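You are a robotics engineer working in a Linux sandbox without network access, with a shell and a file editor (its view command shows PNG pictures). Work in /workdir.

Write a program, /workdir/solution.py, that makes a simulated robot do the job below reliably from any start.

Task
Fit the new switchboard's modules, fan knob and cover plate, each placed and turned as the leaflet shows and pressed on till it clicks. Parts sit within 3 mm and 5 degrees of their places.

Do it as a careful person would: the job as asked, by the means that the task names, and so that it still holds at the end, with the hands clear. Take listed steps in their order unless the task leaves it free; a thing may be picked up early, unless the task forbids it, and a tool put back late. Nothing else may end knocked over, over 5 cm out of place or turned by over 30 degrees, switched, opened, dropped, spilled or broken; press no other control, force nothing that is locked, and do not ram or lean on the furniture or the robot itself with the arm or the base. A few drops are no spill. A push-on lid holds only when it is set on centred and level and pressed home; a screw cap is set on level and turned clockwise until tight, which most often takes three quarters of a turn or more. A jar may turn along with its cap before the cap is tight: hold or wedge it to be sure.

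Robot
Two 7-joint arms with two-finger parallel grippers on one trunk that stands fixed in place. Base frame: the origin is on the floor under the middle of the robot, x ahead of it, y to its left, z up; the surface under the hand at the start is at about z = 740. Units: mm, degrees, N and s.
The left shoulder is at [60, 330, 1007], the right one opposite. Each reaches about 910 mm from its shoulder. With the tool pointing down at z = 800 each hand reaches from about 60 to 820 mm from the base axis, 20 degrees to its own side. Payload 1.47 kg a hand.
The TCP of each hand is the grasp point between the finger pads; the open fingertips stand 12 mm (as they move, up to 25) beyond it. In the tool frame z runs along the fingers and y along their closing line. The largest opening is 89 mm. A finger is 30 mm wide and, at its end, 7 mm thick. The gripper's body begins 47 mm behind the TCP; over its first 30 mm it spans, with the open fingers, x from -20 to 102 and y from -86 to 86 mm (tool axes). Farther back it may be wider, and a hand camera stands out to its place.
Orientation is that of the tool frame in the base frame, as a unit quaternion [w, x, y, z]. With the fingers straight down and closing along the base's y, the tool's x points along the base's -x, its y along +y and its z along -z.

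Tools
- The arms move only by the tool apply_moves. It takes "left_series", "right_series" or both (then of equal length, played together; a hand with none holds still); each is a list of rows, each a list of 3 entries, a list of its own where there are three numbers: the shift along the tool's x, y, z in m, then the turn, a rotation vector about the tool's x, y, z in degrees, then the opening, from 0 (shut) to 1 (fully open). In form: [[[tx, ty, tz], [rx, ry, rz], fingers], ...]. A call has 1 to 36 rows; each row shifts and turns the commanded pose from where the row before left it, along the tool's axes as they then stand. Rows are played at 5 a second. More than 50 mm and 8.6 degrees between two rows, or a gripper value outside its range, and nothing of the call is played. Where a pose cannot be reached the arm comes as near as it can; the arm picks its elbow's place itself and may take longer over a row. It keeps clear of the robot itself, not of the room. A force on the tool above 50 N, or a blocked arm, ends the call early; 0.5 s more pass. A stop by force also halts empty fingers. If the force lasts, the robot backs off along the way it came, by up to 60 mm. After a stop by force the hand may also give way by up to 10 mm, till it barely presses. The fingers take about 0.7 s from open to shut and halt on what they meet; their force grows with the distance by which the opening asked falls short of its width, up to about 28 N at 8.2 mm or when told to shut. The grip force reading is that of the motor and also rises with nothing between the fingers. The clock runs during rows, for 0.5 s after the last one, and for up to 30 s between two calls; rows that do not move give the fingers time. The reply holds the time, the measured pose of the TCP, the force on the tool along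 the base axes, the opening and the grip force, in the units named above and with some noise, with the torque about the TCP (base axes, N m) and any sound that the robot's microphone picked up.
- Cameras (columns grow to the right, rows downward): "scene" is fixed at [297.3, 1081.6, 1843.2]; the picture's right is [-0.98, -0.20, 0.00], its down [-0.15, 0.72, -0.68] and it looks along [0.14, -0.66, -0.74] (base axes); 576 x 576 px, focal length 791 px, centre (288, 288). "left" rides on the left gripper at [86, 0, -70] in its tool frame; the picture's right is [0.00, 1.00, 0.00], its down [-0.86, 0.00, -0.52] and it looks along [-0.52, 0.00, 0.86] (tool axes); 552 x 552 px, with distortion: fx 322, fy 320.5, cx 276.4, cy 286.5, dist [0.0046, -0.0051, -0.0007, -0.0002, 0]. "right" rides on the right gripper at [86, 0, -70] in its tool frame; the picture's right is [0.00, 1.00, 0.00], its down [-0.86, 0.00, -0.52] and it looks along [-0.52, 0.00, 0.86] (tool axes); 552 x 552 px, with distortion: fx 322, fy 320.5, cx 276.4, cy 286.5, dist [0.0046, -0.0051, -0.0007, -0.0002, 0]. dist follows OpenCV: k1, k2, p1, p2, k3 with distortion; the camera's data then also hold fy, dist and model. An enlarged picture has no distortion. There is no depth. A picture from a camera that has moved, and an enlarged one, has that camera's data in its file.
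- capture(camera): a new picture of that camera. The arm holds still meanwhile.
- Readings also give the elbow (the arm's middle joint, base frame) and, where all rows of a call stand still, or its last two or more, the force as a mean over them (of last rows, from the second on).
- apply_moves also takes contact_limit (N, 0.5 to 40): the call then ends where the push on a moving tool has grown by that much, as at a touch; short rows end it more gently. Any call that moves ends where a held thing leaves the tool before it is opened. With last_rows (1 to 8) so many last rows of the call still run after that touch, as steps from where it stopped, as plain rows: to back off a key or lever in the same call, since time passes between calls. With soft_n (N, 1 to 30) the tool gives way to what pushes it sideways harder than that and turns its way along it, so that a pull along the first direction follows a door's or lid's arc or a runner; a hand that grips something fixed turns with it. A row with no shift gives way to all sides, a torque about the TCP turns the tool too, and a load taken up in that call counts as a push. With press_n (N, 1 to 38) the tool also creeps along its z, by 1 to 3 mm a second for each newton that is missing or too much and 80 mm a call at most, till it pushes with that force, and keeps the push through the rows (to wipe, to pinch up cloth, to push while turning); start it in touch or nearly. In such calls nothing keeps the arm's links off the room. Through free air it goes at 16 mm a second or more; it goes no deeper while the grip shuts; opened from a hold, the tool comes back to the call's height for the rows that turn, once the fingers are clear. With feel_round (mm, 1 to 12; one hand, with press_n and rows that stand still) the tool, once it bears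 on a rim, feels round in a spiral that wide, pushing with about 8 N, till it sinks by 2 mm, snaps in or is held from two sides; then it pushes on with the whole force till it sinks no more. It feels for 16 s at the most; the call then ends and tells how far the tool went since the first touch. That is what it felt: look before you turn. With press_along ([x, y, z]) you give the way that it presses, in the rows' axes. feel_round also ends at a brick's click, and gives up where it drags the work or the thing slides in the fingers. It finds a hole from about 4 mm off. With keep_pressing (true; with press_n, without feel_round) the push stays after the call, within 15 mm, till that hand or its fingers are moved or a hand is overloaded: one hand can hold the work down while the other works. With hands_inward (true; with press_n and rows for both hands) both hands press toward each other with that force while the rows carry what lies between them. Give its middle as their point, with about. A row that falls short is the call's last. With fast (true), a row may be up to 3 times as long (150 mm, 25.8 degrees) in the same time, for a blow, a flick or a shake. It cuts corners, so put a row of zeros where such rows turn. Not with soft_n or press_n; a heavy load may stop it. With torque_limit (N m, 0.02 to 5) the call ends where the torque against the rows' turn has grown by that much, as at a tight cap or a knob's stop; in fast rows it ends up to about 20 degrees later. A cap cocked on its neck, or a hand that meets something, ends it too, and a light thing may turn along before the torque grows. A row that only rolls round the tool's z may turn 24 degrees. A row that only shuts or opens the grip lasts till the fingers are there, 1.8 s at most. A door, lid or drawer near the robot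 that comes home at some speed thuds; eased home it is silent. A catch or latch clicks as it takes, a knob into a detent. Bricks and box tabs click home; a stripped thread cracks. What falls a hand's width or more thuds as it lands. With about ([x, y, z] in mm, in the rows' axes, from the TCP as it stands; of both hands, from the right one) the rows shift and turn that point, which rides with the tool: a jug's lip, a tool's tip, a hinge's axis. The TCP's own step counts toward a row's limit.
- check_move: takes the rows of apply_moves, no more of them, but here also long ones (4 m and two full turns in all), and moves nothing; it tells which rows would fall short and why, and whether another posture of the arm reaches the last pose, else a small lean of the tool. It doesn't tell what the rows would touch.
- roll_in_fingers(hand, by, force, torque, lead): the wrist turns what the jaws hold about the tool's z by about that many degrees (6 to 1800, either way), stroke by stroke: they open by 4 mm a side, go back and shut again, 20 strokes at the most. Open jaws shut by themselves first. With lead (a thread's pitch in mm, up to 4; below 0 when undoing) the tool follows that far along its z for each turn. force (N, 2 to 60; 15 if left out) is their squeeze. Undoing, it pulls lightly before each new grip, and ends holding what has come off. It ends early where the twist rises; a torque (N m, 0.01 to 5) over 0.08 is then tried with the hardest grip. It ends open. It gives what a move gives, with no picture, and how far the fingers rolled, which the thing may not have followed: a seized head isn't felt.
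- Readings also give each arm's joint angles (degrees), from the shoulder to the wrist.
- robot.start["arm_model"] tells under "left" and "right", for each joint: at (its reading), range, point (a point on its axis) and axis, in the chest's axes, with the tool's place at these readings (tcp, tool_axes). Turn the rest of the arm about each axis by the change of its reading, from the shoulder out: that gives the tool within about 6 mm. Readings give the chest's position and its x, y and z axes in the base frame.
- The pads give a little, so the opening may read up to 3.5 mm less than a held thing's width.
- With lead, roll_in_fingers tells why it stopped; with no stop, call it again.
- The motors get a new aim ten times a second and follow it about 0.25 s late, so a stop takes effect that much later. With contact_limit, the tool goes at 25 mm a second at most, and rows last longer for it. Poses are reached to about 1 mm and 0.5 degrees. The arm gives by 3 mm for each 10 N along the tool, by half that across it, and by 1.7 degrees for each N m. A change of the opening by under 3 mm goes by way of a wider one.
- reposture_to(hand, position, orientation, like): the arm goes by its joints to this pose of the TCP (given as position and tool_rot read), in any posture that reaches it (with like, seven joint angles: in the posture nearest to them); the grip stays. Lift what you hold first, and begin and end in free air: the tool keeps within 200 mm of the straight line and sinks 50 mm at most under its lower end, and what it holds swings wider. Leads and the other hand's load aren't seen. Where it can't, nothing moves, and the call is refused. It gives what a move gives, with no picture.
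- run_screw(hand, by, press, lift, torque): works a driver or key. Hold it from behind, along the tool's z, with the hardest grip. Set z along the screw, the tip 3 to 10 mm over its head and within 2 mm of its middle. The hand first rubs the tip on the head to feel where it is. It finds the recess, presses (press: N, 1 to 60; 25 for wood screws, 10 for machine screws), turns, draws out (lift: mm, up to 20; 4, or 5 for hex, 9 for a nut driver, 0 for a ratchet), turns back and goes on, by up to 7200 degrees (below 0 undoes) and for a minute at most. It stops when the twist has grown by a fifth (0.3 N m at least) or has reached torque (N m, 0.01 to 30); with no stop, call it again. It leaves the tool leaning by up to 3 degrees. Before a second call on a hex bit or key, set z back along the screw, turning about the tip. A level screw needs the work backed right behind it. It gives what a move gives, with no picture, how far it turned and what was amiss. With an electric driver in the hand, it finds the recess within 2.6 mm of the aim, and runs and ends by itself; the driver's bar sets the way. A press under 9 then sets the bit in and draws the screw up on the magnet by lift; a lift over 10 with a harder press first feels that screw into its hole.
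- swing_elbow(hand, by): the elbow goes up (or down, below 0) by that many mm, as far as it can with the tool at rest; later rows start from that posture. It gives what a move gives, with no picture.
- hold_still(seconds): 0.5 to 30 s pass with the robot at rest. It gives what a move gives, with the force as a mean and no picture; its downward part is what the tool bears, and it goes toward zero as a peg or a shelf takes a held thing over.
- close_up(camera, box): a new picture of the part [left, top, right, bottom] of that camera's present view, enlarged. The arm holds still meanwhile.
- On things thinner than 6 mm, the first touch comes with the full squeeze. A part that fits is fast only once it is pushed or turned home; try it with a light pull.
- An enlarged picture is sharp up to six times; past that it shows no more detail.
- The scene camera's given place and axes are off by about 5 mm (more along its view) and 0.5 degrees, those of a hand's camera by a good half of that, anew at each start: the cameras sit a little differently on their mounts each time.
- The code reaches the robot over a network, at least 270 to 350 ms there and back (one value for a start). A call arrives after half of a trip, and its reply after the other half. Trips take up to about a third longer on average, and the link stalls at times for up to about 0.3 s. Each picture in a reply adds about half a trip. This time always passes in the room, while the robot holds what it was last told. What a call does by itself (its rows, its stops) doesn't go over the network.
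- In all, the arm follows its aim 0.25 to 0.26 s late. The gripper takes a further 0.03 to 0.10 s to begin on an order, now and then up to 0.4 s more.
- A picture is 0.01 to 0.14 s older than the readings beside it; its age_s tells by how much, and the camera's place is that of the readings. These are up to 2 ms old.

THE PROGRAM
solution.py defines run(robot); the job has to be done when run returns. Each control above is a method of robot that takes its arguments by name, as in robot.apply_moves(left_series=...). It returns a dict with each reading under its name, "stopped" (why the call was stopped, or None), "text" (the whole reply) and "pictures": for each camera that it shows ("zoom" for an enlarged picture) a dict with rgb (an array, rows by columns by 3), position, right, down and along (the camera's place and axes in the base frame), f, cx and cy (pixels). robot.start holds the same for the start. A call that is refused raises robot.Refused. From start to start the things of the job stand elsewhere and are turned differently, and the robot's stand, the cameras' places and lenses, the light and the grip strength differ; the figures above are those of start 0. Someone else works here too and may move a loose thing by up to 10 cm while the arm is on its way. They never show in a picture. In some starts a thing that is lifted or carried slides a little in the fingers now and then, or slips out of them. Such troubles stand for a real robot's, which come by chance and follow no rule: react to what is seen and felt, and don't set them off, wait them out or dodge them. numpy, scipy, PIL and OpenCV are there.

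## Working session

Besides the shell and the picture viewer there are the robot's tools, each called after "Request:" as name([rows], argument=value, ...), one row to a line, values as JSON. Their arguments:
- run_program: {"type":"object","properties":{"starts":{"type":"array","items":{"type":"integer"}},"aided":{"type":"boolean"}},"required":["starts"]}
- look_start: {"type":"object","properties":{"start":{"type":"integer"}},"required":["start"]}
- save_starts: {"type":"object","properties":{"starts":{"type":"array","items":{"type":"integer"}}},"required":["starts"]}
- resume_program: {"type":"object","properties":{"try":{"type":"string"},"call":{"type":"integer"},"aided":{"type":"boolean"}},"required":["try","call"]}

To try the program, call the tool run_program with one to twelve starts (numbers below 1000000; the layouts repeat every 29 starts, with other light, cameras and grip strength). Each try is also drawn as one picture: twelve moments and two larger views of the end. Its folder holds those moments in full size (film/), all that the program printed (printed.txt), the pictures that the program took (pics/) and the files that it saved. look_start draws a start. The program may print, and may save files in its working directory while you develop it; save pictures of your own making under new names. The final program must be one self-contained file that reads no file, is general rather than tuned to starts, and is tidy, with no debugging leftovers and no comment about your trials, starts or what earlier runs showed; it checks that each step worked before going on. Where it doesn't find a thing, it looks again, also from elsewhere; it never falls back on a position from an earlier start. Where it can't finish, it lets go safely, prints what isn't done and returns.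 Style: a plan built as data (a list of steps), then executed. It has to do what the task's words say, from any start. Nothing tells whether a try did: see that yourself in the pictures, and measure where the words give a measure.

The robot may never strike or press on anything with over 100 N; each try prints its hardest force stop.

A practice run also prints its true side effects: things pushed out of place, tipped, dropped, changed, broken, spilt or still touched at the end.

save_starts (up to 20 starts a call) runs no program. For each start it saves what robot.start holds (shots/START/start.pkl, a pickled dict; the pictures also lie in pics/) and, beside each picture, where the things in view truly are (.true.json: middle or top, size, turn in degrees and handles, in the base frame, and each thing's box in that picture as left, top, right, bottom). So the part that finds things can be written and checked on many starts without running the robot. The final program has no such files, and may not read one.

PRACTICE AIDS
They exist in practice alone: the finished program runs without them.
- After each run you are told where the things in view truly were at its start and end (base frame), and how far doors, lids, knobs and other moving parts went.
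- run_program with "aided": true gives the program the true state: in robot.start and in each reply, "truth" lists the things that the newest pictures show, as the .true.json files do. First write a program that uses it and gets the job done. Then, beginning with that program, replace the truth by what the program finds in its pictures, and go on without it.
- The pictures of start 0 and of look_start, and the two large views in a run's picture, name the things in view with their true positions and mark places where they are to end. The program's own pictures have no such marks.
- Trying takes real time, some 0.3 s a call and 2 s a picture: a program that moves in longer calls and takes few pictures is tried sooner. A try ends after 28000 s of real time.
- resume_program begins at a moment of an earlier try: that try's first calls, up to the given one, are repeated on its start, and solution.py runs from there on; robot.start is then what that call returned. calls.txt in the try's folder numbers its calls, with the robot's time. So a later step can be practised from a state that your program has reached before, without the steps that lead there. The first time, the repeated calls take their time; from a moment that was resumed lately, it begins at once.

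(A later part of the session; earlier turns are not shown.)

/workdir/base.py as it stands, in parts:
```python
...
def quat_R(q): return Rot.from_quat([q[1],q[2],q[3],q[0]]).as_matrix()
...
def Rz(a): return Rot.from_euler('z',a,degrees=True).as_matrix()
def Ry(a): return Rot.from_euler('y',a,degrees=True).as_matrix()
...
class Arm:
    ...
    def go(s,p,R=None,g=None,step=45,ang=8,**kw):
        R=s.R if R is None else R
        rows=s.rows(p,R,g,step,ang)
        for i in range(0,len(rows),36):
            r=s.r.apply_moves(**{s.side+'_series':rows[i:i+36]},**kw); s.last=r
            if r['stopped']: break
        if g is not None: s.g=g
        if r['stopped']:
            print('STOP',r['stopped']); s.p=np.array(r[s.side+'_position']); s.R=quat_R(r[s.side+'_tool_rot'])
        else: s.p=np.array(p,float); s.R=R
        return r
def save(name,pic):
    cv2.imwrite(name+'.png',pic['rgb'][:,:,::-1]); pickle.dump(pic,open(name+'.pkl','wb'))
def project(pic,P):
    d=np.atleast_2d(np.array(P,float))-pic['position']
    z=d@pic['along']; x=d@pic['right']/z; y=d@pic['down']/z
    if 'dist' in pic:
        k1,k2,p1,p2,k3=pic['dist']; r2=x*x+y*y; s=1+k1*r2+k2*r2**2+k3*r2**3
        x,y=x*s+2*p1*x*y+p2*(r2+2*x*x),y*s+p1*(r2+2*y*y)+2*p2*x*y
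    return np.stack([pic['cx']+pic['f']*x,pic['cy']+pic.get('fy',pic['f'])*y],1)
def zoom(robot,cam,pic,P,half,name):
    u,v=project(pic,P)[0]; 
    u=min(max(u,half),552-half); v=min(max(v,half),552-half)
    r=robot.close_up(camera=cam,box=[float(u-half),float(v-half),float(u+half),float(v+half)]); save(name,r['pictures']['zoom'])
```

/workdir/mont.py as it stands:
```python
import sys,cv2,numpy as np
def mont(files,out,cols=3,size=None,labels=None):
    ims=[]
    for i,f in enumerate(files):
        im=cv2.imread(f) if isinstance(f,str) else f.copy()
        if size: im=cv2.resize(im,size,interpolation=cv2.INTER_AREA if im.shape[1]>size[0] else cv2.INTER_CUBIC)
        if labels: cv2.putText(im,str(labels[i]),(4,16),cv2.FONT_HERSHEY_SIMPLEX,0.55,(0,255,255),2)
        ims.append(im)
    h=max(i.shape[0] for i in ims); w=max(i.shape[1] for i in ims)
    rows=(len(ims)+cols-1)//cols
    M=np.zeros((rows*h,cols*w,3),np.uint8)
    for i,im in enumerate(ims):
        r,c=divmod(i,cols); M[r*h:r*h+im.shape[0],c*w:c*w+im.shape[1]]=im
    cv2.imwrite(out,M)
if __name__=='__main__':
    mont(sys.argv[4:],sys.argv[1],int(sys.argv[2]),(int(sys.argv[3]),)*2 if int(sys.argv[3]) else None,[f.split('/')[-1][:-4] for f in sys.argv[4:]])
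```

Request:
run_program(starts=[0], aided=true)

```text
start 0: the program ran to its end; ended at 41 s after 34 calls; force stops 0; side effects: none; picture: runs/005_start0/film.png
truly, at the start (base frame, mm): grid box middle [586.0, 72.0, 767.0], turned -91.0 degrees; rocker module middle [470.0, -213.0, 760.0], turned 107.0 degrees; rocker module middle [395.0, -403.0, 756.0], turned 128.0 degrees; rocker module middle [544.0, -173.0, 760.0], turned -155.0 degrees; rocker module middle [747.0, -398.0, 756.0], turned -40.0 degrees; regulator module middle [624.0, -177.0, 764.0], turned -26.0 degrees; indicator module middle [371.0, -194.0, 756.0], turned 30.0 degrees; socket module middle [608.0, -284.0, 759.0], turned 9.0 degrees; power module middle [729.0, -311.0, 756.0], turned 142.0 degrees; charger module middle [433.0, 59.0, 755.0], turned -126.0 degrees; blank module middle [523.0, -339.0, 759.0], turned 149.0 degrees; fan knob middle [720.0, -84.0, 747.0], turned 173.0 degrees; cover plate middle [519.0, 429.0, 756.0], turned -162.0 degrees; module tray middle [565.0, -240.0, 745.0], turned -90.0 degrees; cover tray middle [541.0, 376.0, 746.0], turned -84.0 degrees
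truly, at the end (base frame, mm): grid box middle [586.0, 72.0, 767.0], turned -91.0 degrees; rocker module middle [470.0, -213.0, 760.0], turned 107.0 degrees; rocker module middle [395.0, -403.0, 756.0], turned 128.0 degrees; rocker module middle [544.0, -173.0, 760.0], turned -155.0 degrees; rocker module middle [747.0, -398.0, 756.0], turned -40.0 degrees; regulator module middle [624.0, -177.0, 764.0], turned -26.0 degrees; indicator module middle [371.0, -194.0, 756.0], turned 30.0 degrees; socket module middle [608.0, -284.0, 759.0], turned 9.0 degrees; power module middle [729.0, -311.0, 756.0], turned 142.0 degrees; charger module middle [433.0, 59.0, 755.0], turned -126.0 degrees; blank module middle [523.0, -339.0, 759.0], turned 149.0 degrees; fan knob middle [720.0, -84.0, 747.0], turned 173.0 degrees; cover plate middle [519.0, 429.0, 756.0], turned -162.0 degrees; cover tray middle [541.0, 376.0, 746.0], turned -84.0 degrees; module tray middle [565.0, -240.0, 745.0], turned -90.0 degrees; blue long-sleeved top middle [700.0, 735.0, 759.0]
```

```bash
cd /workdir; cd runs/005*; python3 ../../mont.py ../../tmp/a.png 4 480 rocker.png regulator.png indicator.png socket.png power.png charger.png blank.png fan.png;  python3 ../../mont.py ../../tmp/b.png 3 552 box.png box0.png box1.png cover.png box2.png box3.png
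```

```text
(no output)
```

View /workdir/tmp/a.png

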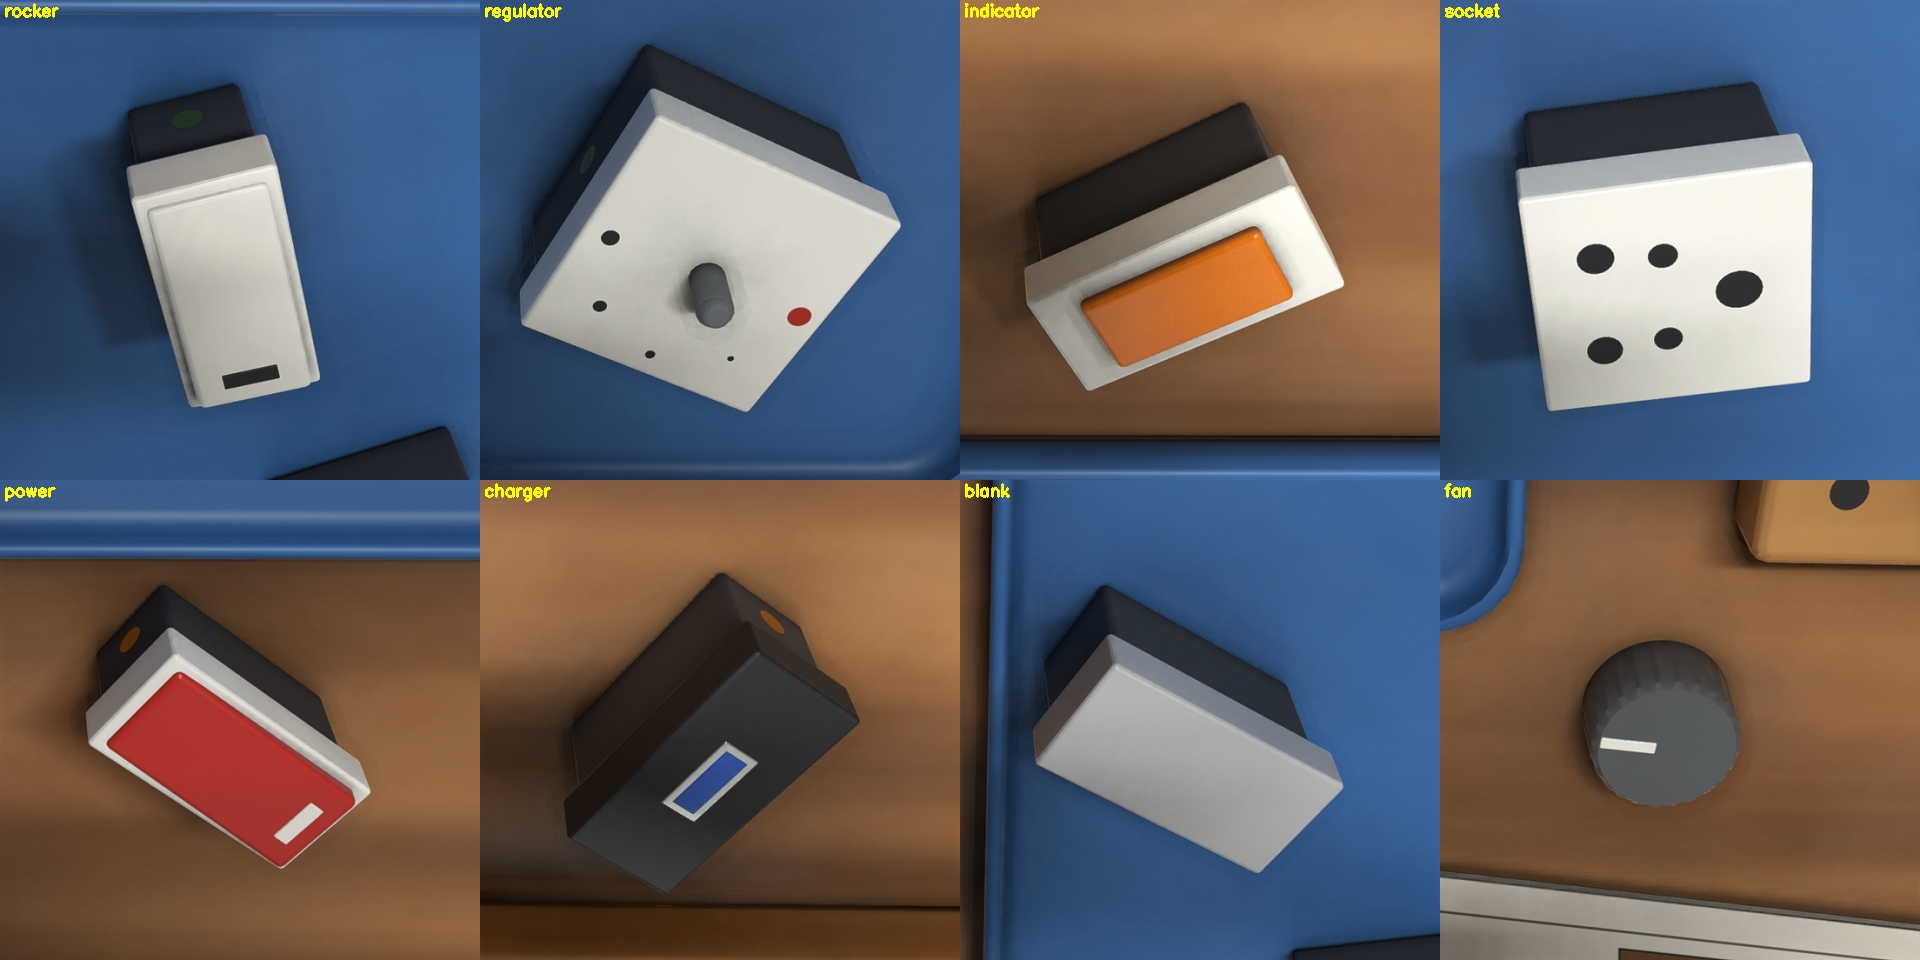

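View /workdir/tmp/b.png

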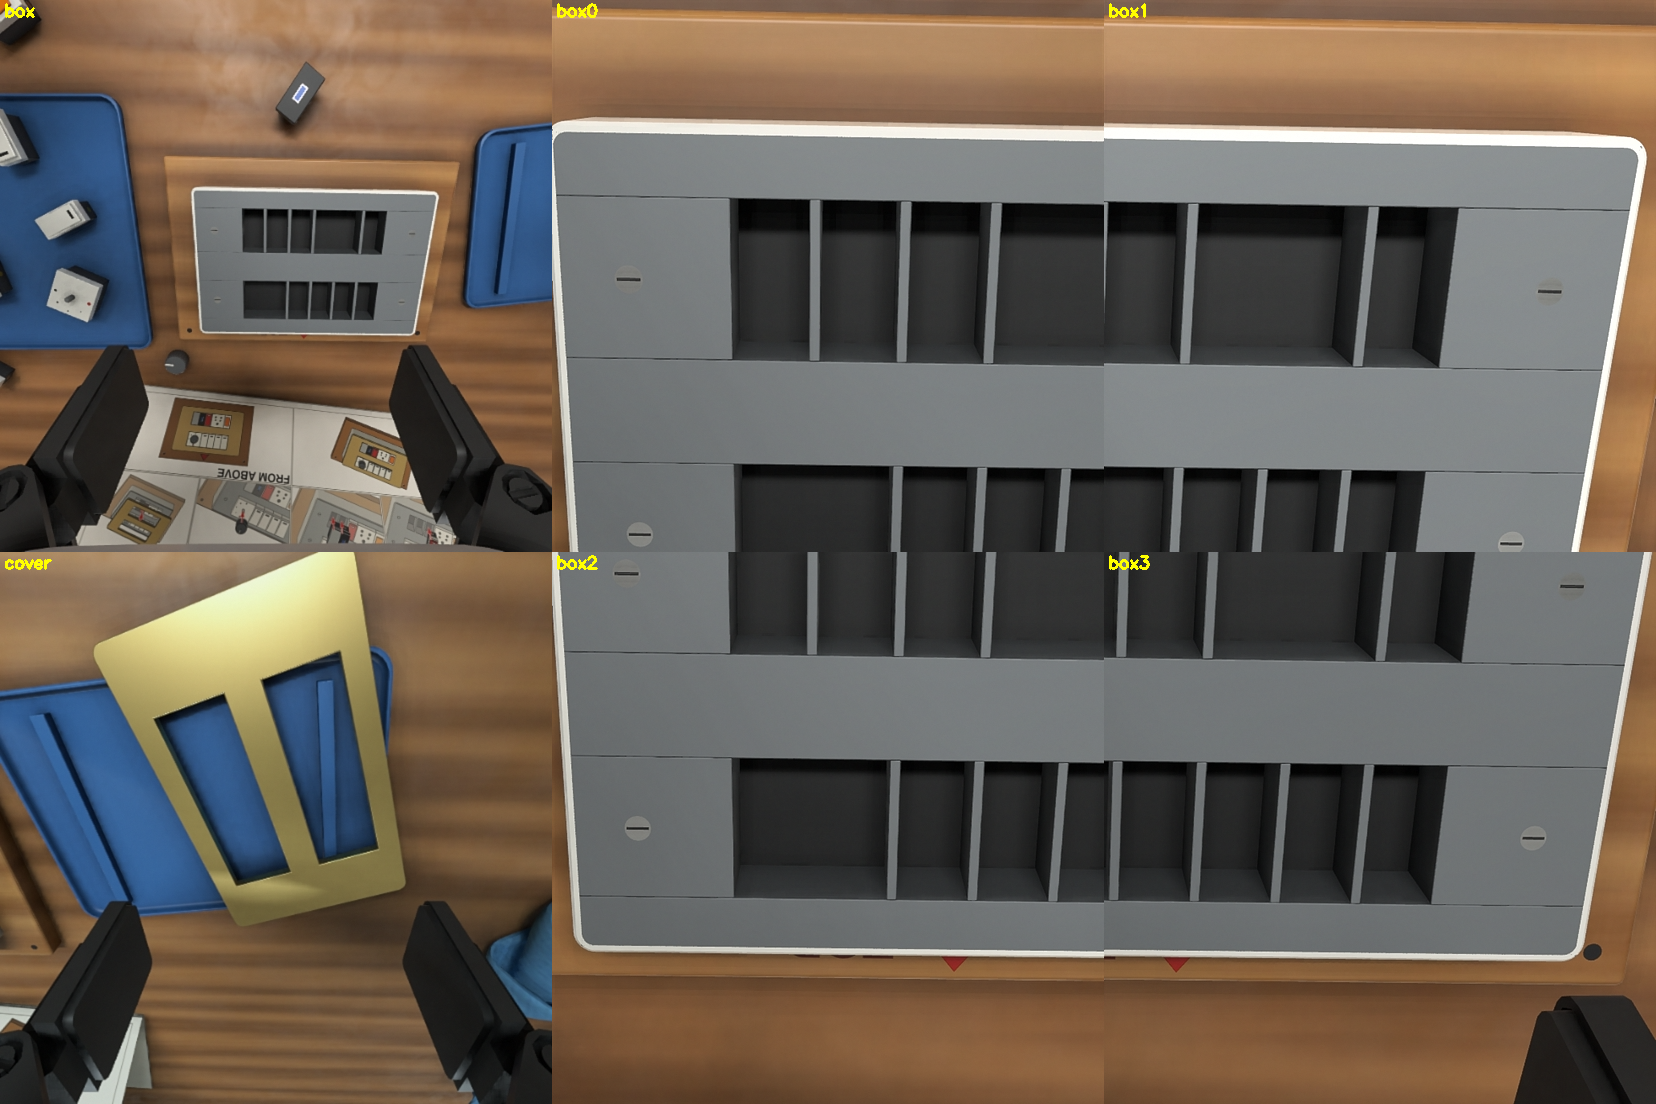

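```bash
cd /workdir; cat > util.py <<'E'
from base import *
import glob,json
def load(f): return pickle.load(open(f,'rb'))
def ortho(pic,c,yaw,w,h,res,z=None):
    c=np.array(c,float)
    xs=(np.arange(int(w/res))+.5)*res-w/2; ys=h/2-(np.arange(int(h/res))+.5)*res
    X,Y=np.meshgrid(xs,ys); P=np.stack([X,Y,0*X],-1).reshape(-1,3)@Rz(yaw).T+c
    uv=(project(pic,P)-0.5).reshape(X.shape+(2,)).astype(np.float32)
    return cv2.remap(pic['rgb'],uv[...,0],uv[...,1],cv2.INTER_LINEAR)
E
python3 - <<'E'
from util import *
ims=[ortho(load(f'runs/005_start0/box{i}.pkl'),[586,72,794],-91,240,160,0.1) for i in range(4)]
M=np.zeros_like(ims[0])
for im in ims:
    m=cv2.erode((im.sum(2)>0).astype(np.uint8),np.ones((5,5)))>0; M[m]=im[m]
g=M.astype(float).mean(2)
def edges(prof,off,sgn=1):
    d=np.gradient(cv2.GaussianBlur(prof[None],(0,0),1.5)[0]); a=abs(d)
    return [(round(sgn*((i+.5)*.1-off),2),int(np.sign(d[i]))) for i in range(1,len(d)-1) if a[i]>a[i-1] and a[i]>=a[i+1] and a[i]>1.5]
print('top',edges(g[400:500].mean(0),120)); print('bot',edges(g[1100:1200].mean(0),120))
print('col',edges(g[:,1250:1330].mean(1),80,-1))
p=load('runs/005_start0/cover.pkl'); C=ortho(p,[519,429,760],-162,240,160,0.1); g=C[...,0].astype(float)
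print('cov',edges(g[400:500].mean(0),120),edges(g[:,1150:1250].mean(1),80,-1))
cv2.imwrite('tmp/a.png',cv2.resize(np.hstack([M,C])[:,:,::-1],None,fx=.35,fy=.35,interpolation=cv2.INTER_AREA))
T={'rocker':([470,-213,774],107),'regulator':([624,-177,773.5],-26),'indicator':([371,-194,769.5],30),'socket':([608,-284,773.5],9),'power':([729,-311,770],142),'charger':([433,59,769.5],-126),'blank':([523,-339,773.5],149),'fan':([720,-84,755],173)}
from mont import mont
out=[]
for n,(c,y) in T.items():
    im=ortho(load(f'runs/005_start0/{n}.pkl'),c,y,60,60,0.15)[:,:,::-1].copy()
    for k in range(-3,4):
        for j in range(-3,4): cv2.circle(im,(int(200+k*10/.15),int(200+j*10/.15)),2,(0,255,0),-1)
    out.append(im)
mont(out,'tmp/b.png',4)
E
```

```text
top [(-119.55, 1), (-118.65, 1), (-106.25, 1), (-104.25, -1), (-61.65, -1), (-54.05, 1), (-41.75, 1), (-39.25, -1), (-33.25, 1), (-19.35, 1), (-16.75, -1), (-12.45, 1), (3.15, 1), (5.65, -1), (8.45, 1), (25.55, 1), (28.15, -1), (29.25, -1), (68.95, 1), (70.55, 1), (113.45, 1), (114.95, -1), (115.75, -1), (119.75, -1)]
bot [(-114.15, 1), (-106.35, 1), (-104.35, -1), (-61.75, -1), (-54.15, 1), (-41.85, 1), (-39.35, -1), (-33.35, 1), (3.05, 1), (5.55, -1), (8.35, 1), (25.55, 1), (28.05, -1), (47.95, 1), (50.55, -1), (68.35, -1), (68.95, 1), (70.55, 1), (113.35, 1), (115.45, -1)]
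col [(75.25, -1), (74.65, -1), (73.85, 1), (72.45, 1), (71.85, -1), (57.25, 1), (56.65, -1), (15.85, 1), (-12.25, -1), (-53.15, 1), (-68.15, 1), (-70.75, -1), (-71.75, -1)]
cov [(-70.75, -1), (63.75, -1), (69.05, 1), (114.05, -1)] [(75.95, 1), (59.65, -1), (12.45, 1), (-11.25, -1), (-58.25, 1), (-74.15, -1)]
```

View /workdir/tmp/b.png

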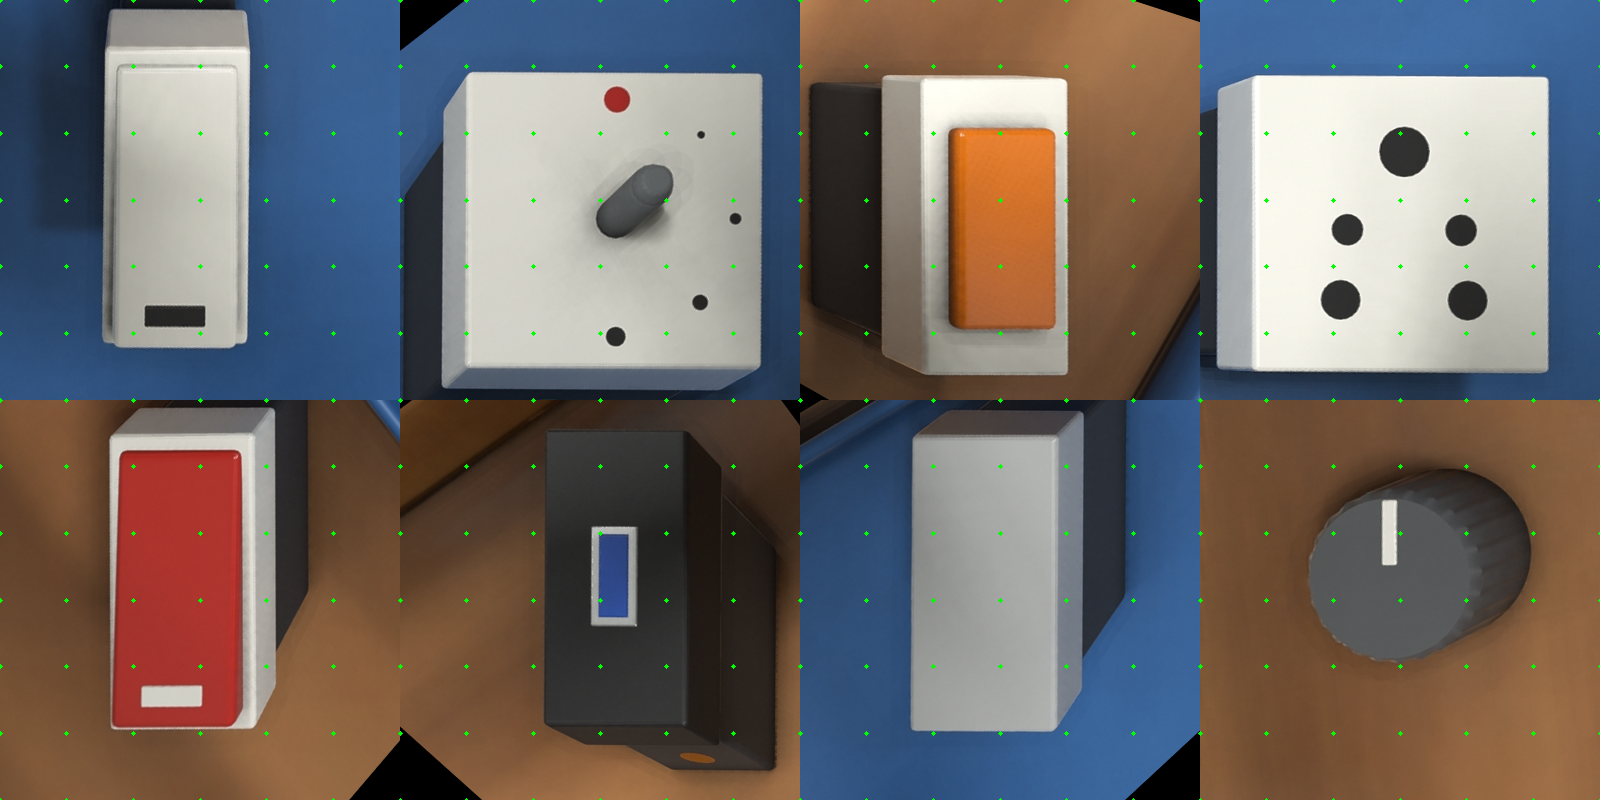

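```bash
cd /workdir; cat >> base.py <<'E'
def toolR(psi,tilt=0):
    # psi: heading of the camera side; tilt>0: fingers lean toward the camera side (camera rises)
    return Rz(psi)@Ry(-tilt)@np.diag([1.,-1,-1])
def brief(r,s):
    print(r['t'],r[s+'_position'],'F',r[s+'_contact_force'],'T',r[s+'_torque'],'gap',r[s+'_finger_gap'],r[s+'_finger_force'],'|',r['stopped'],'|',[l for l in r['text'].split('\n') if not l.startswith(('left','right','chest','t:'))])
E
cat base.py > solution.py; cat >> solution.py <<'E'
def run(robot):
    L=Arm(robot,'left'); R=Arm(robot,'right')
    L.go([350,450,1000])
    b=np.array([586,72,794.])
    R.go([500,-50,950],toolR(140))
    i=0
    for psi,tilt,d in [(140,0,170),(100,20,170),(30,30,170),(30,0,170),(-40,20,170),(-90,0,170),(30,15,250)]:
        Rt=toolR(psi,tilt); ax=Rt@np.array([-np.sin(np.radians(20)),0,np.cos(np.radians(20))])
        cam=b-ax*d; p=cam-Rt@[86,0,-70]
        r=R.go(p,Rt); print(psi,tilt,p.round(),r['right_joint angles']); r=robot.hold_still(seconds=0.5); brief(r,'right')
        r=robot.capture(camera='right'); pic=r['pictures']['right']; pic['tp']=r['right_position']; pic['tq']=r['right_tool_rot']; save(f'cal{i}',pic)
        zoom(robot,'right',pic,b,150,f'calz{i}'); i+=1
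    R.go([400,-60,850],toolR(30))
    for g in (1,0.5,0.25,0):
        R.go([400,-60,775],g=g); 
        r=R.go([400,-60,745],contact_limit=3,step=3); brief(r,'right'); r=robot.hold_still(seconds=1); brief(r,'right')
        R.go([400,-60,780])
    R.go([400,-60,900]); R.go([440,130,900],toolR(90)); R.go([440,130,772])
    print(robot.check_move(right_series=[[[0.4,0,0],[0,0,0],0]]))
    r=R.go([490,130,772],contact_limit=12,step=3); brief(r,'right'); r=robot.hold_still(seconds=1); brief(r,'right')
    R.go([440,130,772]); R.go([440,130,900]); robot.capture(camera='scene')
E
```

```text
(no output)
```

Request:
run_program(starts=[0], aided=true)

```text
start 0: the program crashed; ended at 8 s after 5 calls; force stops 0; side effects: none; picture: runs/006_start0/film.png
truly, at the start (base frame, mm): grid box middle [586.0, 72.0, 767.0], turned -91.0 degrees; rocker module middle [470.0, -213.0, 760.0], turned 107.0 degrees; rocker module middle [395.0, -403.0, 756.0], turned 128.0 degrees; rocker module middle [544.0, -173.0, 760.0], turned -155.0 degrees; rocker module middle [747.0, -398.0, 756.0], turned -40.0 degrees; regulator module middle [624.0, -177.0, 764.0], turned -26.0 degrees; indicator module middle [371.0, -194.0, 756.0], turned 30.0 degrees; socket module middle [608.0, -284.0, 759.0], turned 9.0 degrees; power module middle [729.0, -311.0, 756.0], turned 142.0 degrees; charger module middle [433.0, 59.0, 755.0], turned -126.0 degrees; blank module middle [523.0, -339.0, 759.0], turned 149.0 degrees; fan knob middle [720.0, -84.0, 747.0], turned 173.0 degrees; cover plate middle [519.0, 429.0, 756.0], turned -162.0 degrees; module tray middle [565.0, -240.0, 745.0], turned -90.0 degrees; cover tray middle [541.0, 376.0, 746.0], turned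 -84.0 degrees
truly, at the end (base frame, mm): grid box middle [586.0, 72.0, 767.0], turned -91.0 degrees; rocker module middle [470.0, -213.0, 760.0], turned 107.0 degrees; rocker module middle [395.0, -403.0, 756.0], turned 128.0 degrees; rocker module middle [544.0, -173.0, 760.0], turned -155.0 degrees; rocker module middle [747.0, -398.0, 756.0], turned -40.0 degrees; regulator module middle [624.0, -177.0, 764.0], turned -26.0 degrees; indicator module middle [371.0, -194.0, 756.0], turned 30.0 degrees; socket module middle [608.0, -284.0, 759.0], turned 9.0 degrees; power module middle [729.0, -311.0, 756.0], turned 142.0 degrees; charger module middle [433.0, 59.0, 755.0], turned -126.0 degrees; blank module middle [523.0, -339.0, 759.0], turned 149.0 degrees; fan knob middle [720.0, -84.0, 747.0], turned 173.0 degrees; cover plate middle [519.0, 429.0, 756.0], turned -162.0 degrees; switchboard leaflet middle [878.0, 48.0, 873.0], turned -98.0 degrees; module tray middle [565.0, -240.0, 745.0], turned -90.0 degrees; cover tray middle [541.0, 376.0, 746.0], turned -84.0 degrees
140 0 [607.  54. 884.] [47.3, 46.2, -20.4, 65.6, 15.5, 70.7, -112.4]
7.4 [605.8, 53.4, 884.3] F [-0.3, -0.2, -0.4] T [-0.02, -0.01, 0.03] gap 88.7 0.1 | None | []
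Traceback (most recent call last):
  File "solution.py", line 61, in run
    r=robot.capture(camera='right'); pic=r['pictures']['right']; pic['tp']=r['right_position']; pic['tq']=r['right_tool_rot']; save(f'cal{i}',pic)
                                                                           ~^^^^^^^^^^^^^^^^^^
KeyError: 'right_position'
```

```bash
cd /workdir; cat runs/006*/printed.txt | cut -c1-600
```

```text
140 0 [607.  54. 884.] [47.3, 46.2, -20.4, 65.6, 15.5, 70.7, -112.4]
7.4 [605.8, 53.4, 884.3] F [-0.3, -0.2, -0.4] T [-0.02, -0.01, 0.03] gap 88.7 0.1 | None | []
Traceback (most recent call last):
  File "solution.py", line 61, in run
    r=robot.capture(camera='right'); pic=r['pictures']['right']; pic['tp']=r['right_position']; pic['tq']=r['right_tool_rot']; save(f'cal{i}',pic)
                                                                           ~^^^^^^^^^^^^^^^^^^
KeyError: 'right_position'
```

```bash
cd /workdir; sed -i "s/r=robot.capture(camera='right'); pic=r\['pictures'\]\['right'\];/pic=robot.capture(camera='right')['pictures']['right'];/" solution.py
```

```text
(no output)
```

Request:
run_program(starts=[0])

```text
start 0: the program ran to its end; ended at 86 s after 56 calls; force stops 0; side effects: none; picture: runs/007_start0/film.png
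truly, at the start (base frame, mm): grid box middle [586.0, 72.0, 767.0], turned -91.0 degrees; rocker module middle [470.0, -213.0, 760.0], turned 107.0 degrees; rocker module middle [395.0, -403.0, 756.0], turned 128.0 degrees; rocker module middle [544.0, -173.0, 760.0], turned -155.0 degrees; rocker module middle [747.0, -398.0, 756.0], turned -40.0 degrees; regulator module middle [624.0, -177.0, 764.0], turned -26.0 degrees; indicator module middle [371.0, -194.0, 756.0], turned 30.0 degrees; socket module middle [608.0, -284.0, 759.0], turned 9.0 degrees; power module middle [729.0, -311.0, 756.0], turned 142.0 degrees; charger module middle [433.0, 59.0, 755.0], turned -126.0 degrees; blank module middle [523.0, -339.0, 759.0], turned 149.0 degrees; fan knob middle [720.0, -84.0, 747.0], turned 173.0 degrees; cover plate middle [519.0, 429.0, 756.0], turned -162.0 degrees; module tray middle [565.0, -240.0, 745.0], turned -90.0 degrees; cover tray middle [541.0, 376.0, 746.0], turned -84.0 degrees
truly, at the end (base frame, mm): grid box middle [594.0, 72.0, 767.0], turned -92.0 degrees; rocker module middle [470.0, -213.0, 760.0], turned 107.0 degrees; rocker module middle [395.0, -403.0, 756.0], turned 128.0 degrees; rocker module middle [544.0, -173.0, 760.0], turned -155.0 degrees; rocker module middle [747.0, -398.0, 756.0], turned -40.0 degrees; regulator module middle [624.0, -177.0, 764.0], turned -26.0 degrees; indicator module middle [371.0, -194.0, 756.0], turned 30.0 degrees; socket module middle [608.0, -284.0, 759.0], turned 9.0 degrees; power module middle [729.0, -311.0, 756.0], turned 142.0 degrees; charger module middle [433.0, 59.0, 755.0], turned -126.0 degrees; fan knob middle [720.0, -84.0, 747.0], turned 173.0 degrees; cover plate middle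 [519.0, 429.0, 756.0], turned -162.0 degrees; cover tray middle [541.0, 376.0, 746.0], turned -84.0 degrees; module tray middle [565.0, -240.0, 745.0], turned -90.0 degrees; switchboard leaflet middle [878.0, 48.0, 873.0], turned -98.0 degrees
, as far along as the tool got"]
55.6 [399.3, -61.4, 763.7] F [0.2, 0.5, -0.4] T [0.0, 0.02, -0.01] gap 44.2 0.0 | None | []
STOP stopped in row 5 (right hand): the force on the tool changed by as much as was asked; the commanded pose now lies on the row's line, as far along as the tool got
60.1 [399.9, -59.6, 765.3] F [0.1, -0.5, 0.7] T [0.02, -0.01, -0.03] gap 22.5 0.2 | stopped in row 5 (right hand): the force on the tool changed by as much as was asked; the commanded pose now lies on the row's line, as far along as the tool got | ["stopped in row 5 (right hand): the force on the tool changed by as much as was asked; the commanded pose now lies on the row's line, as far along as the tool got"]
62.0 [399.9, -59.5, 765.4] F [0.3, -0.1, -0.3] T [0.01, 0.02, 0.01] gap 22.5 0.0 | None | []
STOP stopped in row 6 (right hand): the force on the tool changed by as much as was asked; the commanded pose now lies on the row's line, as far along as the tool got
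66.6 [400.5, -60.3, 764.5] F [-0.9, 0.1, 0.8] T [0.0, -0.02, -0.01] gap 0.0 21.5 | stopped in row 6 (right hand): the force on the tool changed by as much as was asked; the commanded pose now lies on the row's line, as far along as the tool got | ["stopped in row 6 (right hand): the force on the tool changed by as much as was asked; the commanded pose now lies on the row's line, as far along as the tool got"]
68.4 [400.5, -60.3, 764.5] F [-0.7, -0.5, 0.5] T [-0.04, -0.05, 0.0] gap 0.0 21.3 | None | []
{'stopped': None, 'text': 'right hand would fall short: row 1 (row 1: the arm is stretched; short by 242.0 mm and 0.0 degrees; no clear posture reaches the last pose from here)', 'right hand would fall short': 'row 1 (row 1: the arm is stretched; short by 242.0 mm and 0.0 degrees; no clear posture reaches the last pose from here)', 'pictures': {}}
STOP stopped in row 17 (right hand): the force on the tool changed by as much as was asked; the commanded pose now lies on the row's line, as far along as the tool got
79.7 [479.9, 131.2, 771.4] F [0.0, -0.4, -0.5] T [0.02, -0.01, -0.04] gap 0.0 21.8 | stopped in row 17 (right hand): the force on the tool changed by as much as was asked; the commanded pose now lies on the row's line, as far along as the tool got | ["stopped in row 17 (right hand): the force on the tool changed by as much as was asked; the commanded pose now lies on the row's line, as far along as the tool got"]
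81.5 [480.1, 130.3, 771.6] F [0.3, -1.9, 0.3] T [-0.01, 0.03, 0.0] gap 0.0 21.2 | None | []
```

```bash
cd /workdir; cat runs/007*/printed.txt | cut -c1-600 | head -14
```

```text
140 0 [607.  54. 884.] [47.3, 46.2, -20.4, 65.6, 15.5, 70.7, -112.4]
7.4 [605.8, 53.4, 884.3] F [-0.3, -0.2, -0.4] T [-0.02, -0.01, 0.03] gap 88.7 0.1 | None | []
100 20 [596.  16. 869.] [41.4, 35.6, -18.4, 88.1, 35.9, 57.3, -92.9]
12.5 [596.0, 16.8, 868.3] F [0.5, 0.3, -0.2] T [0.04, 0.0, -0.02] gap 88.7 0.1 | None | []
30 30 [526.  38. 858.] [81.3, 25.5, -39.7, 123.0, 41.3, 10.2, -20.4]
17.8 [525.9, 38.3, 857.5] F [0.1, -0.2, 1.0] T [-0.03, -0.01, 0.02] gap 88.7 0.0 | None | []
30 0 [562.  58. 884.] [65.8, 43.6, -41.3, 78.7, 29.4, 68.6, -8.3]
22.7 [561.7, 56.9, 882.9] F [0.2, -0.7, -1.0] T [-0.02, 0.0, 0.0] gap 88.7 0.1 | None | []
-40 20 [542. 109. 869.] [85.9, 58.5, -61.2, 76.2, 31.4, 66.2, 70.4]
28.0 [542.9, 107.6, 868.3] F [0.0, 0.0, -0.4] T [-0.02, -0.01, -0.01] gap 88.7 0.0 | None | []
-90 0 [586. 100. 884.] [65.6, 60.3, -55.8, 57.5, 46.5, 81.8, 110.7]
32.5 [585.8, 99.0, 884.3] F [-0.6, -0.3, -0.1] T [0.0, 0.01, -0.03] gap 88.7 0.1 | None | []
30 15 [549.  50. 953.] [82.4, 27.9, -52.3, 98.9, 26.4, 50.2, -8.3]
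39.0 [549.4, 49.7, 953.3] F [-1.1, 0.0, 0.1] T [-0.02, 0.02, 0.03] gap 88.7 0.1 | None | []
```

```bash
cd /workdir; cat runs/007*/printed.txt | cut -c1-110 | sed -n 15,22p; sed -i "s/'|',r\['stopped'\],'|'/'|'/" base.py; sed -i "s/print('STOP',r\['stopped'\]); //" base.py
cat > fit.py <<'E'
from util import *
from scipy.optimize import least_squares
from scipy.ndimage import map_coordinates
def sample(img,uv): return map_coordinates(img,[uv[...,1]-.5,uv[...,0]-.5],order=1,mode='nearest')
def find_edges(pic,gray,P,N,reach,sign):
    # P world points, N world normals (unit); returns uv found, image normal, strength
    a=project(pic,P); b=project(pic,P+N*0.5)
    T=np.cross(N,[0,0,1.]); t=project(pic,P+T*.5)-a; t/=np.linalg.norm(t,axis=1)[:,None]
    n=np.stack([-t[:,1],t[:,0]],1); n*=np.sign(((b-a)*n).sum(1))[:,None]
    s=np.arange(-reach,reach+.01,.25)
    uv=a[:,None]+n[:,None]*s[None,:,None]
    pr=sum(sample(gray,uv+k*t[:,None]) for k in (-1,0,1))/3
    d=sign*(pr[:,4:]-pr[:,:-4]); i=d.argmax(1); ok=(i>0)&(i<d.shape[1]-1); i=np.clip(i,1,d.shape[1]-2); r=np.arange(len(i))
    w=np.clip(d-0.5*d[r,i][:,None],0,None)*(abs(np.arange(d.shape[1])[None]-i[:,None])<=6)
    off=(w*s[2:-2]).sum(1)/(w.sum(1)+1e-9)
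    ok&=(a>reach+2).all(1)&(a<552-reach-2).all(1)
    return a+n*off[:,None],n,d[r,i]*ok
E
python3 - <<'E'
from fit import *
pics=[load(f'runs/007_start0/calz{i}.pkl') for i in range(7)]
raw=[load(f'runs/007_start0/cal{i}.pkl') for i in range(7)]
for p in raw:
    R=quat_R(p['tq']); print(R.T@(p['position']-p['tp']), np.round(R.T@p['along'],4), np.round(R.T@p['right'],4))
def model(g):
    pitch,w,row,l=g; P=[];N=[]
    for y,spans in ((row,[(0,1),(1,1),(2,1),(3,1),(4,2)]),(-row,[(0,1),(1,2),(3,1),(4,1),(5,1)])):
        for a,n in spans:
            cx=(a+n/2-3)*pitch; hw=(w+(n-1)*pitch)/2
            for s in (-1,1):
                for t in np.linspace(-.8,.8,8): P.append([cx+s*hw,y+t*l/2,0]); N.append([s,0,0])
                for t in np.linspace(-.7,.7,4*n): P.append([cx+t*hw,y+s*l/2,0]); N.append([0,s,0])
    return np.array(P),np.array(N,float)
def cam(p,c):
    B=np.stack([p['right'],p['down'],p['along']],1); B2=B@Rot.from_rotvec(c[3:6],degrees=True).as_matrix()
    q=dict(p); q['position']=p['position']+B@c[:3]; q['right'],q['down'],q['along']=B2.T; return q
def world(x):
    P,N=model(x[10:14]); R=Rz(x[9]); return P@R.T+x[6:9],N@R.T
x=np.r_[np.zeros(6),586,72,794,-91,22.5,20,35,41.4]
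for reach in (22,14,8,4,3):
    P,N=world(x); obs=[]
    for p in pics:
        uv,n,st=find_edges(cam(p,x[:6]),np.log(p['rgb'].mean(2)+30.),P,N,reach,1) if reach>10 else find_edges(cam(p,x[:6]),p['rgb'].mean(2),P,N,reach,1)
        obs.append((uv,n,st>(0.1 if reach>10 else 8)))
    def res(x):
        P,N=world(x); return np.concatenate([((project(cam(p,x[:6]),P)-uv)*n).sum(1)[ok] for p,(uv,n,ok) in zip(pics,obs)]+[(x[10:]-[22.5,20,35,41.4])*(100 if reach>5 else 0)])
    x=least_squares(res,x,loss='soft_l1',f_scale=.5).x; r=res(x); print(reach,x.round(3),np.median(abs(r)),len(r))
P,N=world(x)
for p,(uv,n,ok) in zip(pics,obs):
    def r1(y):
        xx=x.copy(); xx[6:10]=y; return ((project(cam(p,x[:6]),world(xx)[0])-uv)*n).sum(1)[ok]
    y=least_squares(r1,x[6:10],loss='soft_l1',f_scale=.5).x; print((y-x[6:10]).round(3),np.median(abs(r1(y))).round(3),p['f'])
np.save('tmp/cal0.npy',x)
E
```

```text
STOP stopped in row 9 (right hand): the force on the tool changed by as much as was asked; the commanded pose 
46.7 [399.9, -58.6, 752.3] F [0.7, -0.1, 1.0] T [0.04, 0.01, 0.04] gap 88.7 0.0 | stopped in row 9 (right hand
48.5 [400.0, -58.7, 752.4] F [-0.1, -0.6, -0.4] T [0.0, 0.03, 0.0] gap 88.7 0.1 | None | []
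STOP stopped in row 6 (right hand): the force on the tool changed by as much as was asked; the commanded pose 
53.8 [399.2, -61.4, 763.7] F [-0.2, 0.4, 0.7] T [0.02, 0.0, -0.02] gap 44.2 0.1 | stopped in row 6 (right hand
55.6 [399.3, -61.4, 763.7] F [0.2, 0.5, -0.4] T [0.0, 0.02, -0.01] gap 44.2 0.0 | None | []
STOP stopped in row 5 (right hand): the force on the tool changed by as much as was asked; the commanded pose 
60.1 [399.9, -59.6, 765.3] F [0.1, -0.5, 0.7] T [0.02, -0.01, -0.03] gap 22.5 0.2 | stopped in row 5 (right ha
[ 85.59674642   0.8686271  -69.5397907 ] [-5.183e-01  6.000e-04  8.552e-01] [-0.0019  1.     -0.0018]
[ 85.76343702   1.08418902 -69.40718554] [-5.184e-01  2.000e-04  8.552e-01] [ 3.e-04  1.e+00 -1.e-04]
[ 86.68122379   0.73755243 -68.7726796 ] [-5.172e-01  3.000e-04  8.559e-01] [-0.e+00  1.e+00 -3.e-04]
[ 87.14378138   0.41778837 -69.15581552] [-0.5174  0.0012  0.8557] [-2.000e-04  9.999e-01 -1.400e-03]
[ 87.03300992  -0.84791694 -68.97678031] [-5.17e-01  4.00e-04  8.56e-01] [-5.e-04  1.e+00 -7.e-04]
[ 86.39959228  -0.95587045 -69.35587045] [-0.5175 -0.0016  0.8556] [-1.7e-03  1.0e+00  8.0e-04]
[ 86.99371544   0.73344497 -69.04415639] [-5.168e-01  2.000e-04  8.561e-01] [-2.e-04  1.e+00 -2.e-04]
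22 [ 1.93700e+00 -3.10000e-02 -7.73000e-01 -4.20000e-02  3.23000e-01
  4.50000e-02  5.87539e+02  7.15790e+01  7.93070e+02 -9.10430e+01
  2.27360e+01  2.00080e+01  3.49100e+01  4.13040e+01] 0.19601791322951556 1617
14 [ 1.97700e+00 -6.70000e-02 -7.27000e-01 -4.90000e-02  3.08000e-01
  5.60000e-02  5.87538e+02  7.15780e+01  7.93043e+02 -9.10600e+01
  2.27370e+01  2.00080e+01  3.49140e+01  4.12990e+01] 0.1795110491436715 1649
8 [ 1.91700e+00 -1.00000e-02 -4.88000e-01 -2.10000e-02  3.29000e-01
  5.00000e-02  5.87516e+02  7.15770e+01  7.93075e+02 -9.10450e+01
  2.27010e+01  2.00740e+01  3.48460e+01  4.13460e+01] 0.17188815979661567 1669
4 [ 1.86900e+00 -3.16000e-01  1.00300e+00 -2.80000e-02  3.47000e-01
  9.00000e-03  5.87517e+02  7.15750e+01  7.93082e+02 -9.10000e+01
  2.25060e+01  1.99230e+01  3.45350e+01  4.09550e+01] 0.13901017621516876 1670
3 [ 1.86000e+00 -3.22000e-01  1.00400e+00 -2.90000e-02  3.49000e-01
  1.40000e-02  5.87517e+02  7.15740e+01  7.93081e+02 -9.10040e+01
  2.25060e+01  1.99240e+01  3.45330e+01  4.09530e+01] 0.13697013993321785 1673
[-0.051  0.053  0.128 -0.014] 0.088 590.6
[-0.032 -0.032 -0.057  0.003] 0.079 590.6
[ 0.134 -0.045 -0.127  0.009] 0.102 590.6
[-0.154  0.    -0.121  0.001] 0.131 590.6
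[ 0.037  0.045  0.08  -0.007] 0.135 590.8
[-0.03  -0.027  0.046  0.001] 0.092 590.6
[ 0.05   0.023 -0.     0.033] 0.081 590.6
```

```bash
cd /workdir; cat >> base.py <<'E'
def tip(gap): return math.sqrt(55**2-(35.465-(88.7-gap)/2)**2)-42.04+12.2
def campose(pic):
    c,s=0.8557,0.5175
    y=np.array(pic['right']); x=-s*pic['along']-c*pic['down']; z=c*pic['along']-s*pic['down']
    R=np.stack([x,y,z],1); U,_,V=np.linalg.svd(R); R=U@V
    return pic['position']-R@[86,0,-70],R
E
cat base.py > solution.py; cat >> solution.py <<'E'
def run(robot):
    L=Arm(robot,'left'); R=Arm(robot,'right')
    def cmp(r=None):
        r=r or robot.hold_still(seconds=.5)
        pic=robot.close_up(camera='right',box=[200,150,350,300])['pictures']['zoom']; p,Rm=campose(pic)
        print(r['t'],'cmd',R.p.round(2),'read',(r['right_position']-R.p).round(2),'cam',(p-R.p).round(2),Rot.from_matrix(Rm@R.R.T).as_rotvec(degrees=True).round(2),Rot.from_matrix(quat_R(r['right_tool_rot'])@R.R.T).as_rotvec(degrees=True).round(2))
        return pic
    L.go([350,450,1000])
    cmp()
    R.go([500,-50,950],toolR(140))
    cmp(R.go([590,70,880],toolR(90))); save('a0',cmp()); robot.hold_still(seconds=10); save('a1',cmp())
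    R.go([590,20,880]); cmp(R.go([590,70,880])); save('a2',cmp())
    R.go([590,120,880]); cmp(R.go([590,70,880])); save('a3',cmp())
    cmp(R.go([590,70.5,880])); save('a4',cmp())
    cmp(R.go([590,71,880])); save('a5',cmp())
    cmp(R.go([590,71,860])); save('a6',cmp())
E
```

```text
(no output)
```

Request:
run_program(starts=[0])

```text
start 0: the program ran to its end; ended at 43 s after 33 calls; force stops 0; side effects: none; picture: runs/008_start0/film.png
truly, at the start (base frame, mm): grid box middle [586.0, 72.0, 767.0], turned -91.0 degrees; rocker module middle [470.0, -213.0, 760.0], turned 107.0 degrees; rocker module middle [395.0, -403.0, 756.0], turned 128.0 degrees; rocker module middle [544.0, -173.0, 760.0], turned -155.0 degrees; rocker module middle [747.0, -398.0, 756.0], turned -40.0 degrees; regulator module middle [624.0, -177.0, 764.0], turned -26.0 degrees; indicator module middle [371.0, -194.0, 756.0], turned 30.0 degrees; socket module middle [608.0, -284.0, 759.0], turned 9.0 degrees; power module middle [729.0, -311.0, 756.0], turned 142.0 degrees; charger module middle [433.0, 59.0, 755.0], turned -126.0 degrees; blank module middle [523.0, -339.0, 759.0], turned 149.0 degrees; fan knob middle [720.0, -84.0, 747.0], turned 173.0 degrees; cover plate middle [519.0, 429.0, 756.0], turned -162.0 degrees; module tray middle [565.0, -240.0, 745.0], turned -90.0 degrees; cover tray middle [541.0, 376.0, 746.0], turned -84.0 degrees
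truly, at the end (base frame, mm): grid box middle [586.0, 72.0, 767.0], turned -91.0 degrees; rocker module middle [470.0, -213.0, 760.0], turned 107.0 degrees; rocker module middle [395.0, -403.0, 756.0], turned 128.0 degrees; rocker module middle [544.0, -173.0, 760.0], turned -155.0 degrees; regulator module middle [624.0, -177.0, 764.0], turned -26.0 degrees; indicator module middle [371.0, -194.0, 756.0], turned 30.0 degrees; socket module middle [608.0, -284.0, 759.0], turned 9.0 degrees; power module middle [729.0, -311.0, 756.0], turned 142.0 degrees; charger module middle [433.0, 59.0, 755.0], turned -126.0 degrees; blank module middle [523.0, -339.0, 759.0], turned 149.0 degrees; fan knob middle [720.0, -84.0, 747.0], turned 173.0 degrees; cover plate middle [519.0, 429.0, 756.0], turned -162.0 degrees; switchboard leaflet middle [878.0, 48.0, 873.0], turned -98.0 degrees; cover tray middle [541.0, 376.0, 746.0], turned -84.0 degrees; module tray middle [565.0, -240.0, 745.0], turned -90.0 degrees
3.8 cmd [ 443.7 -131.2 1058.1] read [0. 0. 0.] cam [ 1.   -0.08 -0.5 ] [-0.    0.   -0.05] [0. 0. 0.]
8.7 cmd [590.  70. 880.] read [-0.6  0.5  1. ] cam [ 0.23  0.53 -0.09] [-0.14  0.07 -0.12] [-0.16  0.16 -0.16]
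10.6 cmd [590.  70. 880.] read [-1.   0.4  0.5] cam [ 0.09  0.41 -0.27] [-0.15  0.08 -0.08] [-0.24  0.08 -0.16]
23.3 cmd [590.  70. 880.] read [-1.   0.3  0.5] cam [ 0.09  0.42 -0.18] [-0.15  0.08 -0.08] [-0.24  0.08 -0.16]
26.2 cmd [590.  70. 880.] read [ 1.1 -1.2  0.1] cam [ 1.87 -0.1  -0.36] [-0.16  0.05 -0.11] [-0.24  0.08 -0.16]
28.0 cmd [590.  70. 880.] read [ 0.7 -0.2  0. ] cam [ 1.8  -0.08 -0.48] [-0.15  0.04 -0.1 ] [-0.24  0.08 -0.16]
30.9 cmd [590.  70. 880.] read [-0.7  0.8  0.4] cam [ 0.65  0.04 -0.1 ] [-0.13  0.06 -0.11] [-0.08  0.08  0.  ]
32.7 cmd [590.  70. 880.] read [-0.3 -0.2  0.5] cam [ 0.78  0.03 -0.29] [-0.14  0.07 -0.09] [-0.24  0.08 -0.16]
34.3 cmd [590.   70.5 880. ] read [-0.5  0.2  0.5] cam [ 0.59  0.53 -0.29] [-0.14  0.07 -0.09] [-0.24  0.08  0.  ]
36.1 cmd [590.   70.5 880. ] read [-0.4  0.1  0.5] cam [ 0.68  0.53 -0.19] [-0.14  0.07 -0.09] [-0.24  0.08 -0.16]
37.6 cmd [590.  71. 880.] read [-0.1 -0.1 -0.7] cam [ 0.96  0.12 -0.98] [-0.15  0.09 -0.09] [-0.24  0.08 -0.16]
39.4 cmd [590.  71. 880.] read [-0.1 -0.1 -0.4] cam [ 1.06  0.02 -0.98] [-0.15  0.09 -0.09] [-0.24  0.08 -0.16]
40.9 cmd [590.  71. 860.] read [ 0.2  0.7 -0.6] cam [ 1.16  0.73 -1.49] [-0.14  0.09 -0.09] [-0.08  0.08  0.  ]
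42.7 cmd [590.  71. 860.] read [ 0.   0.3 -1. ] cam [ 1.16  0.62 -1.38] [-0.15  0.08 -0.09] [-0.24  0.08 -0.16]
```

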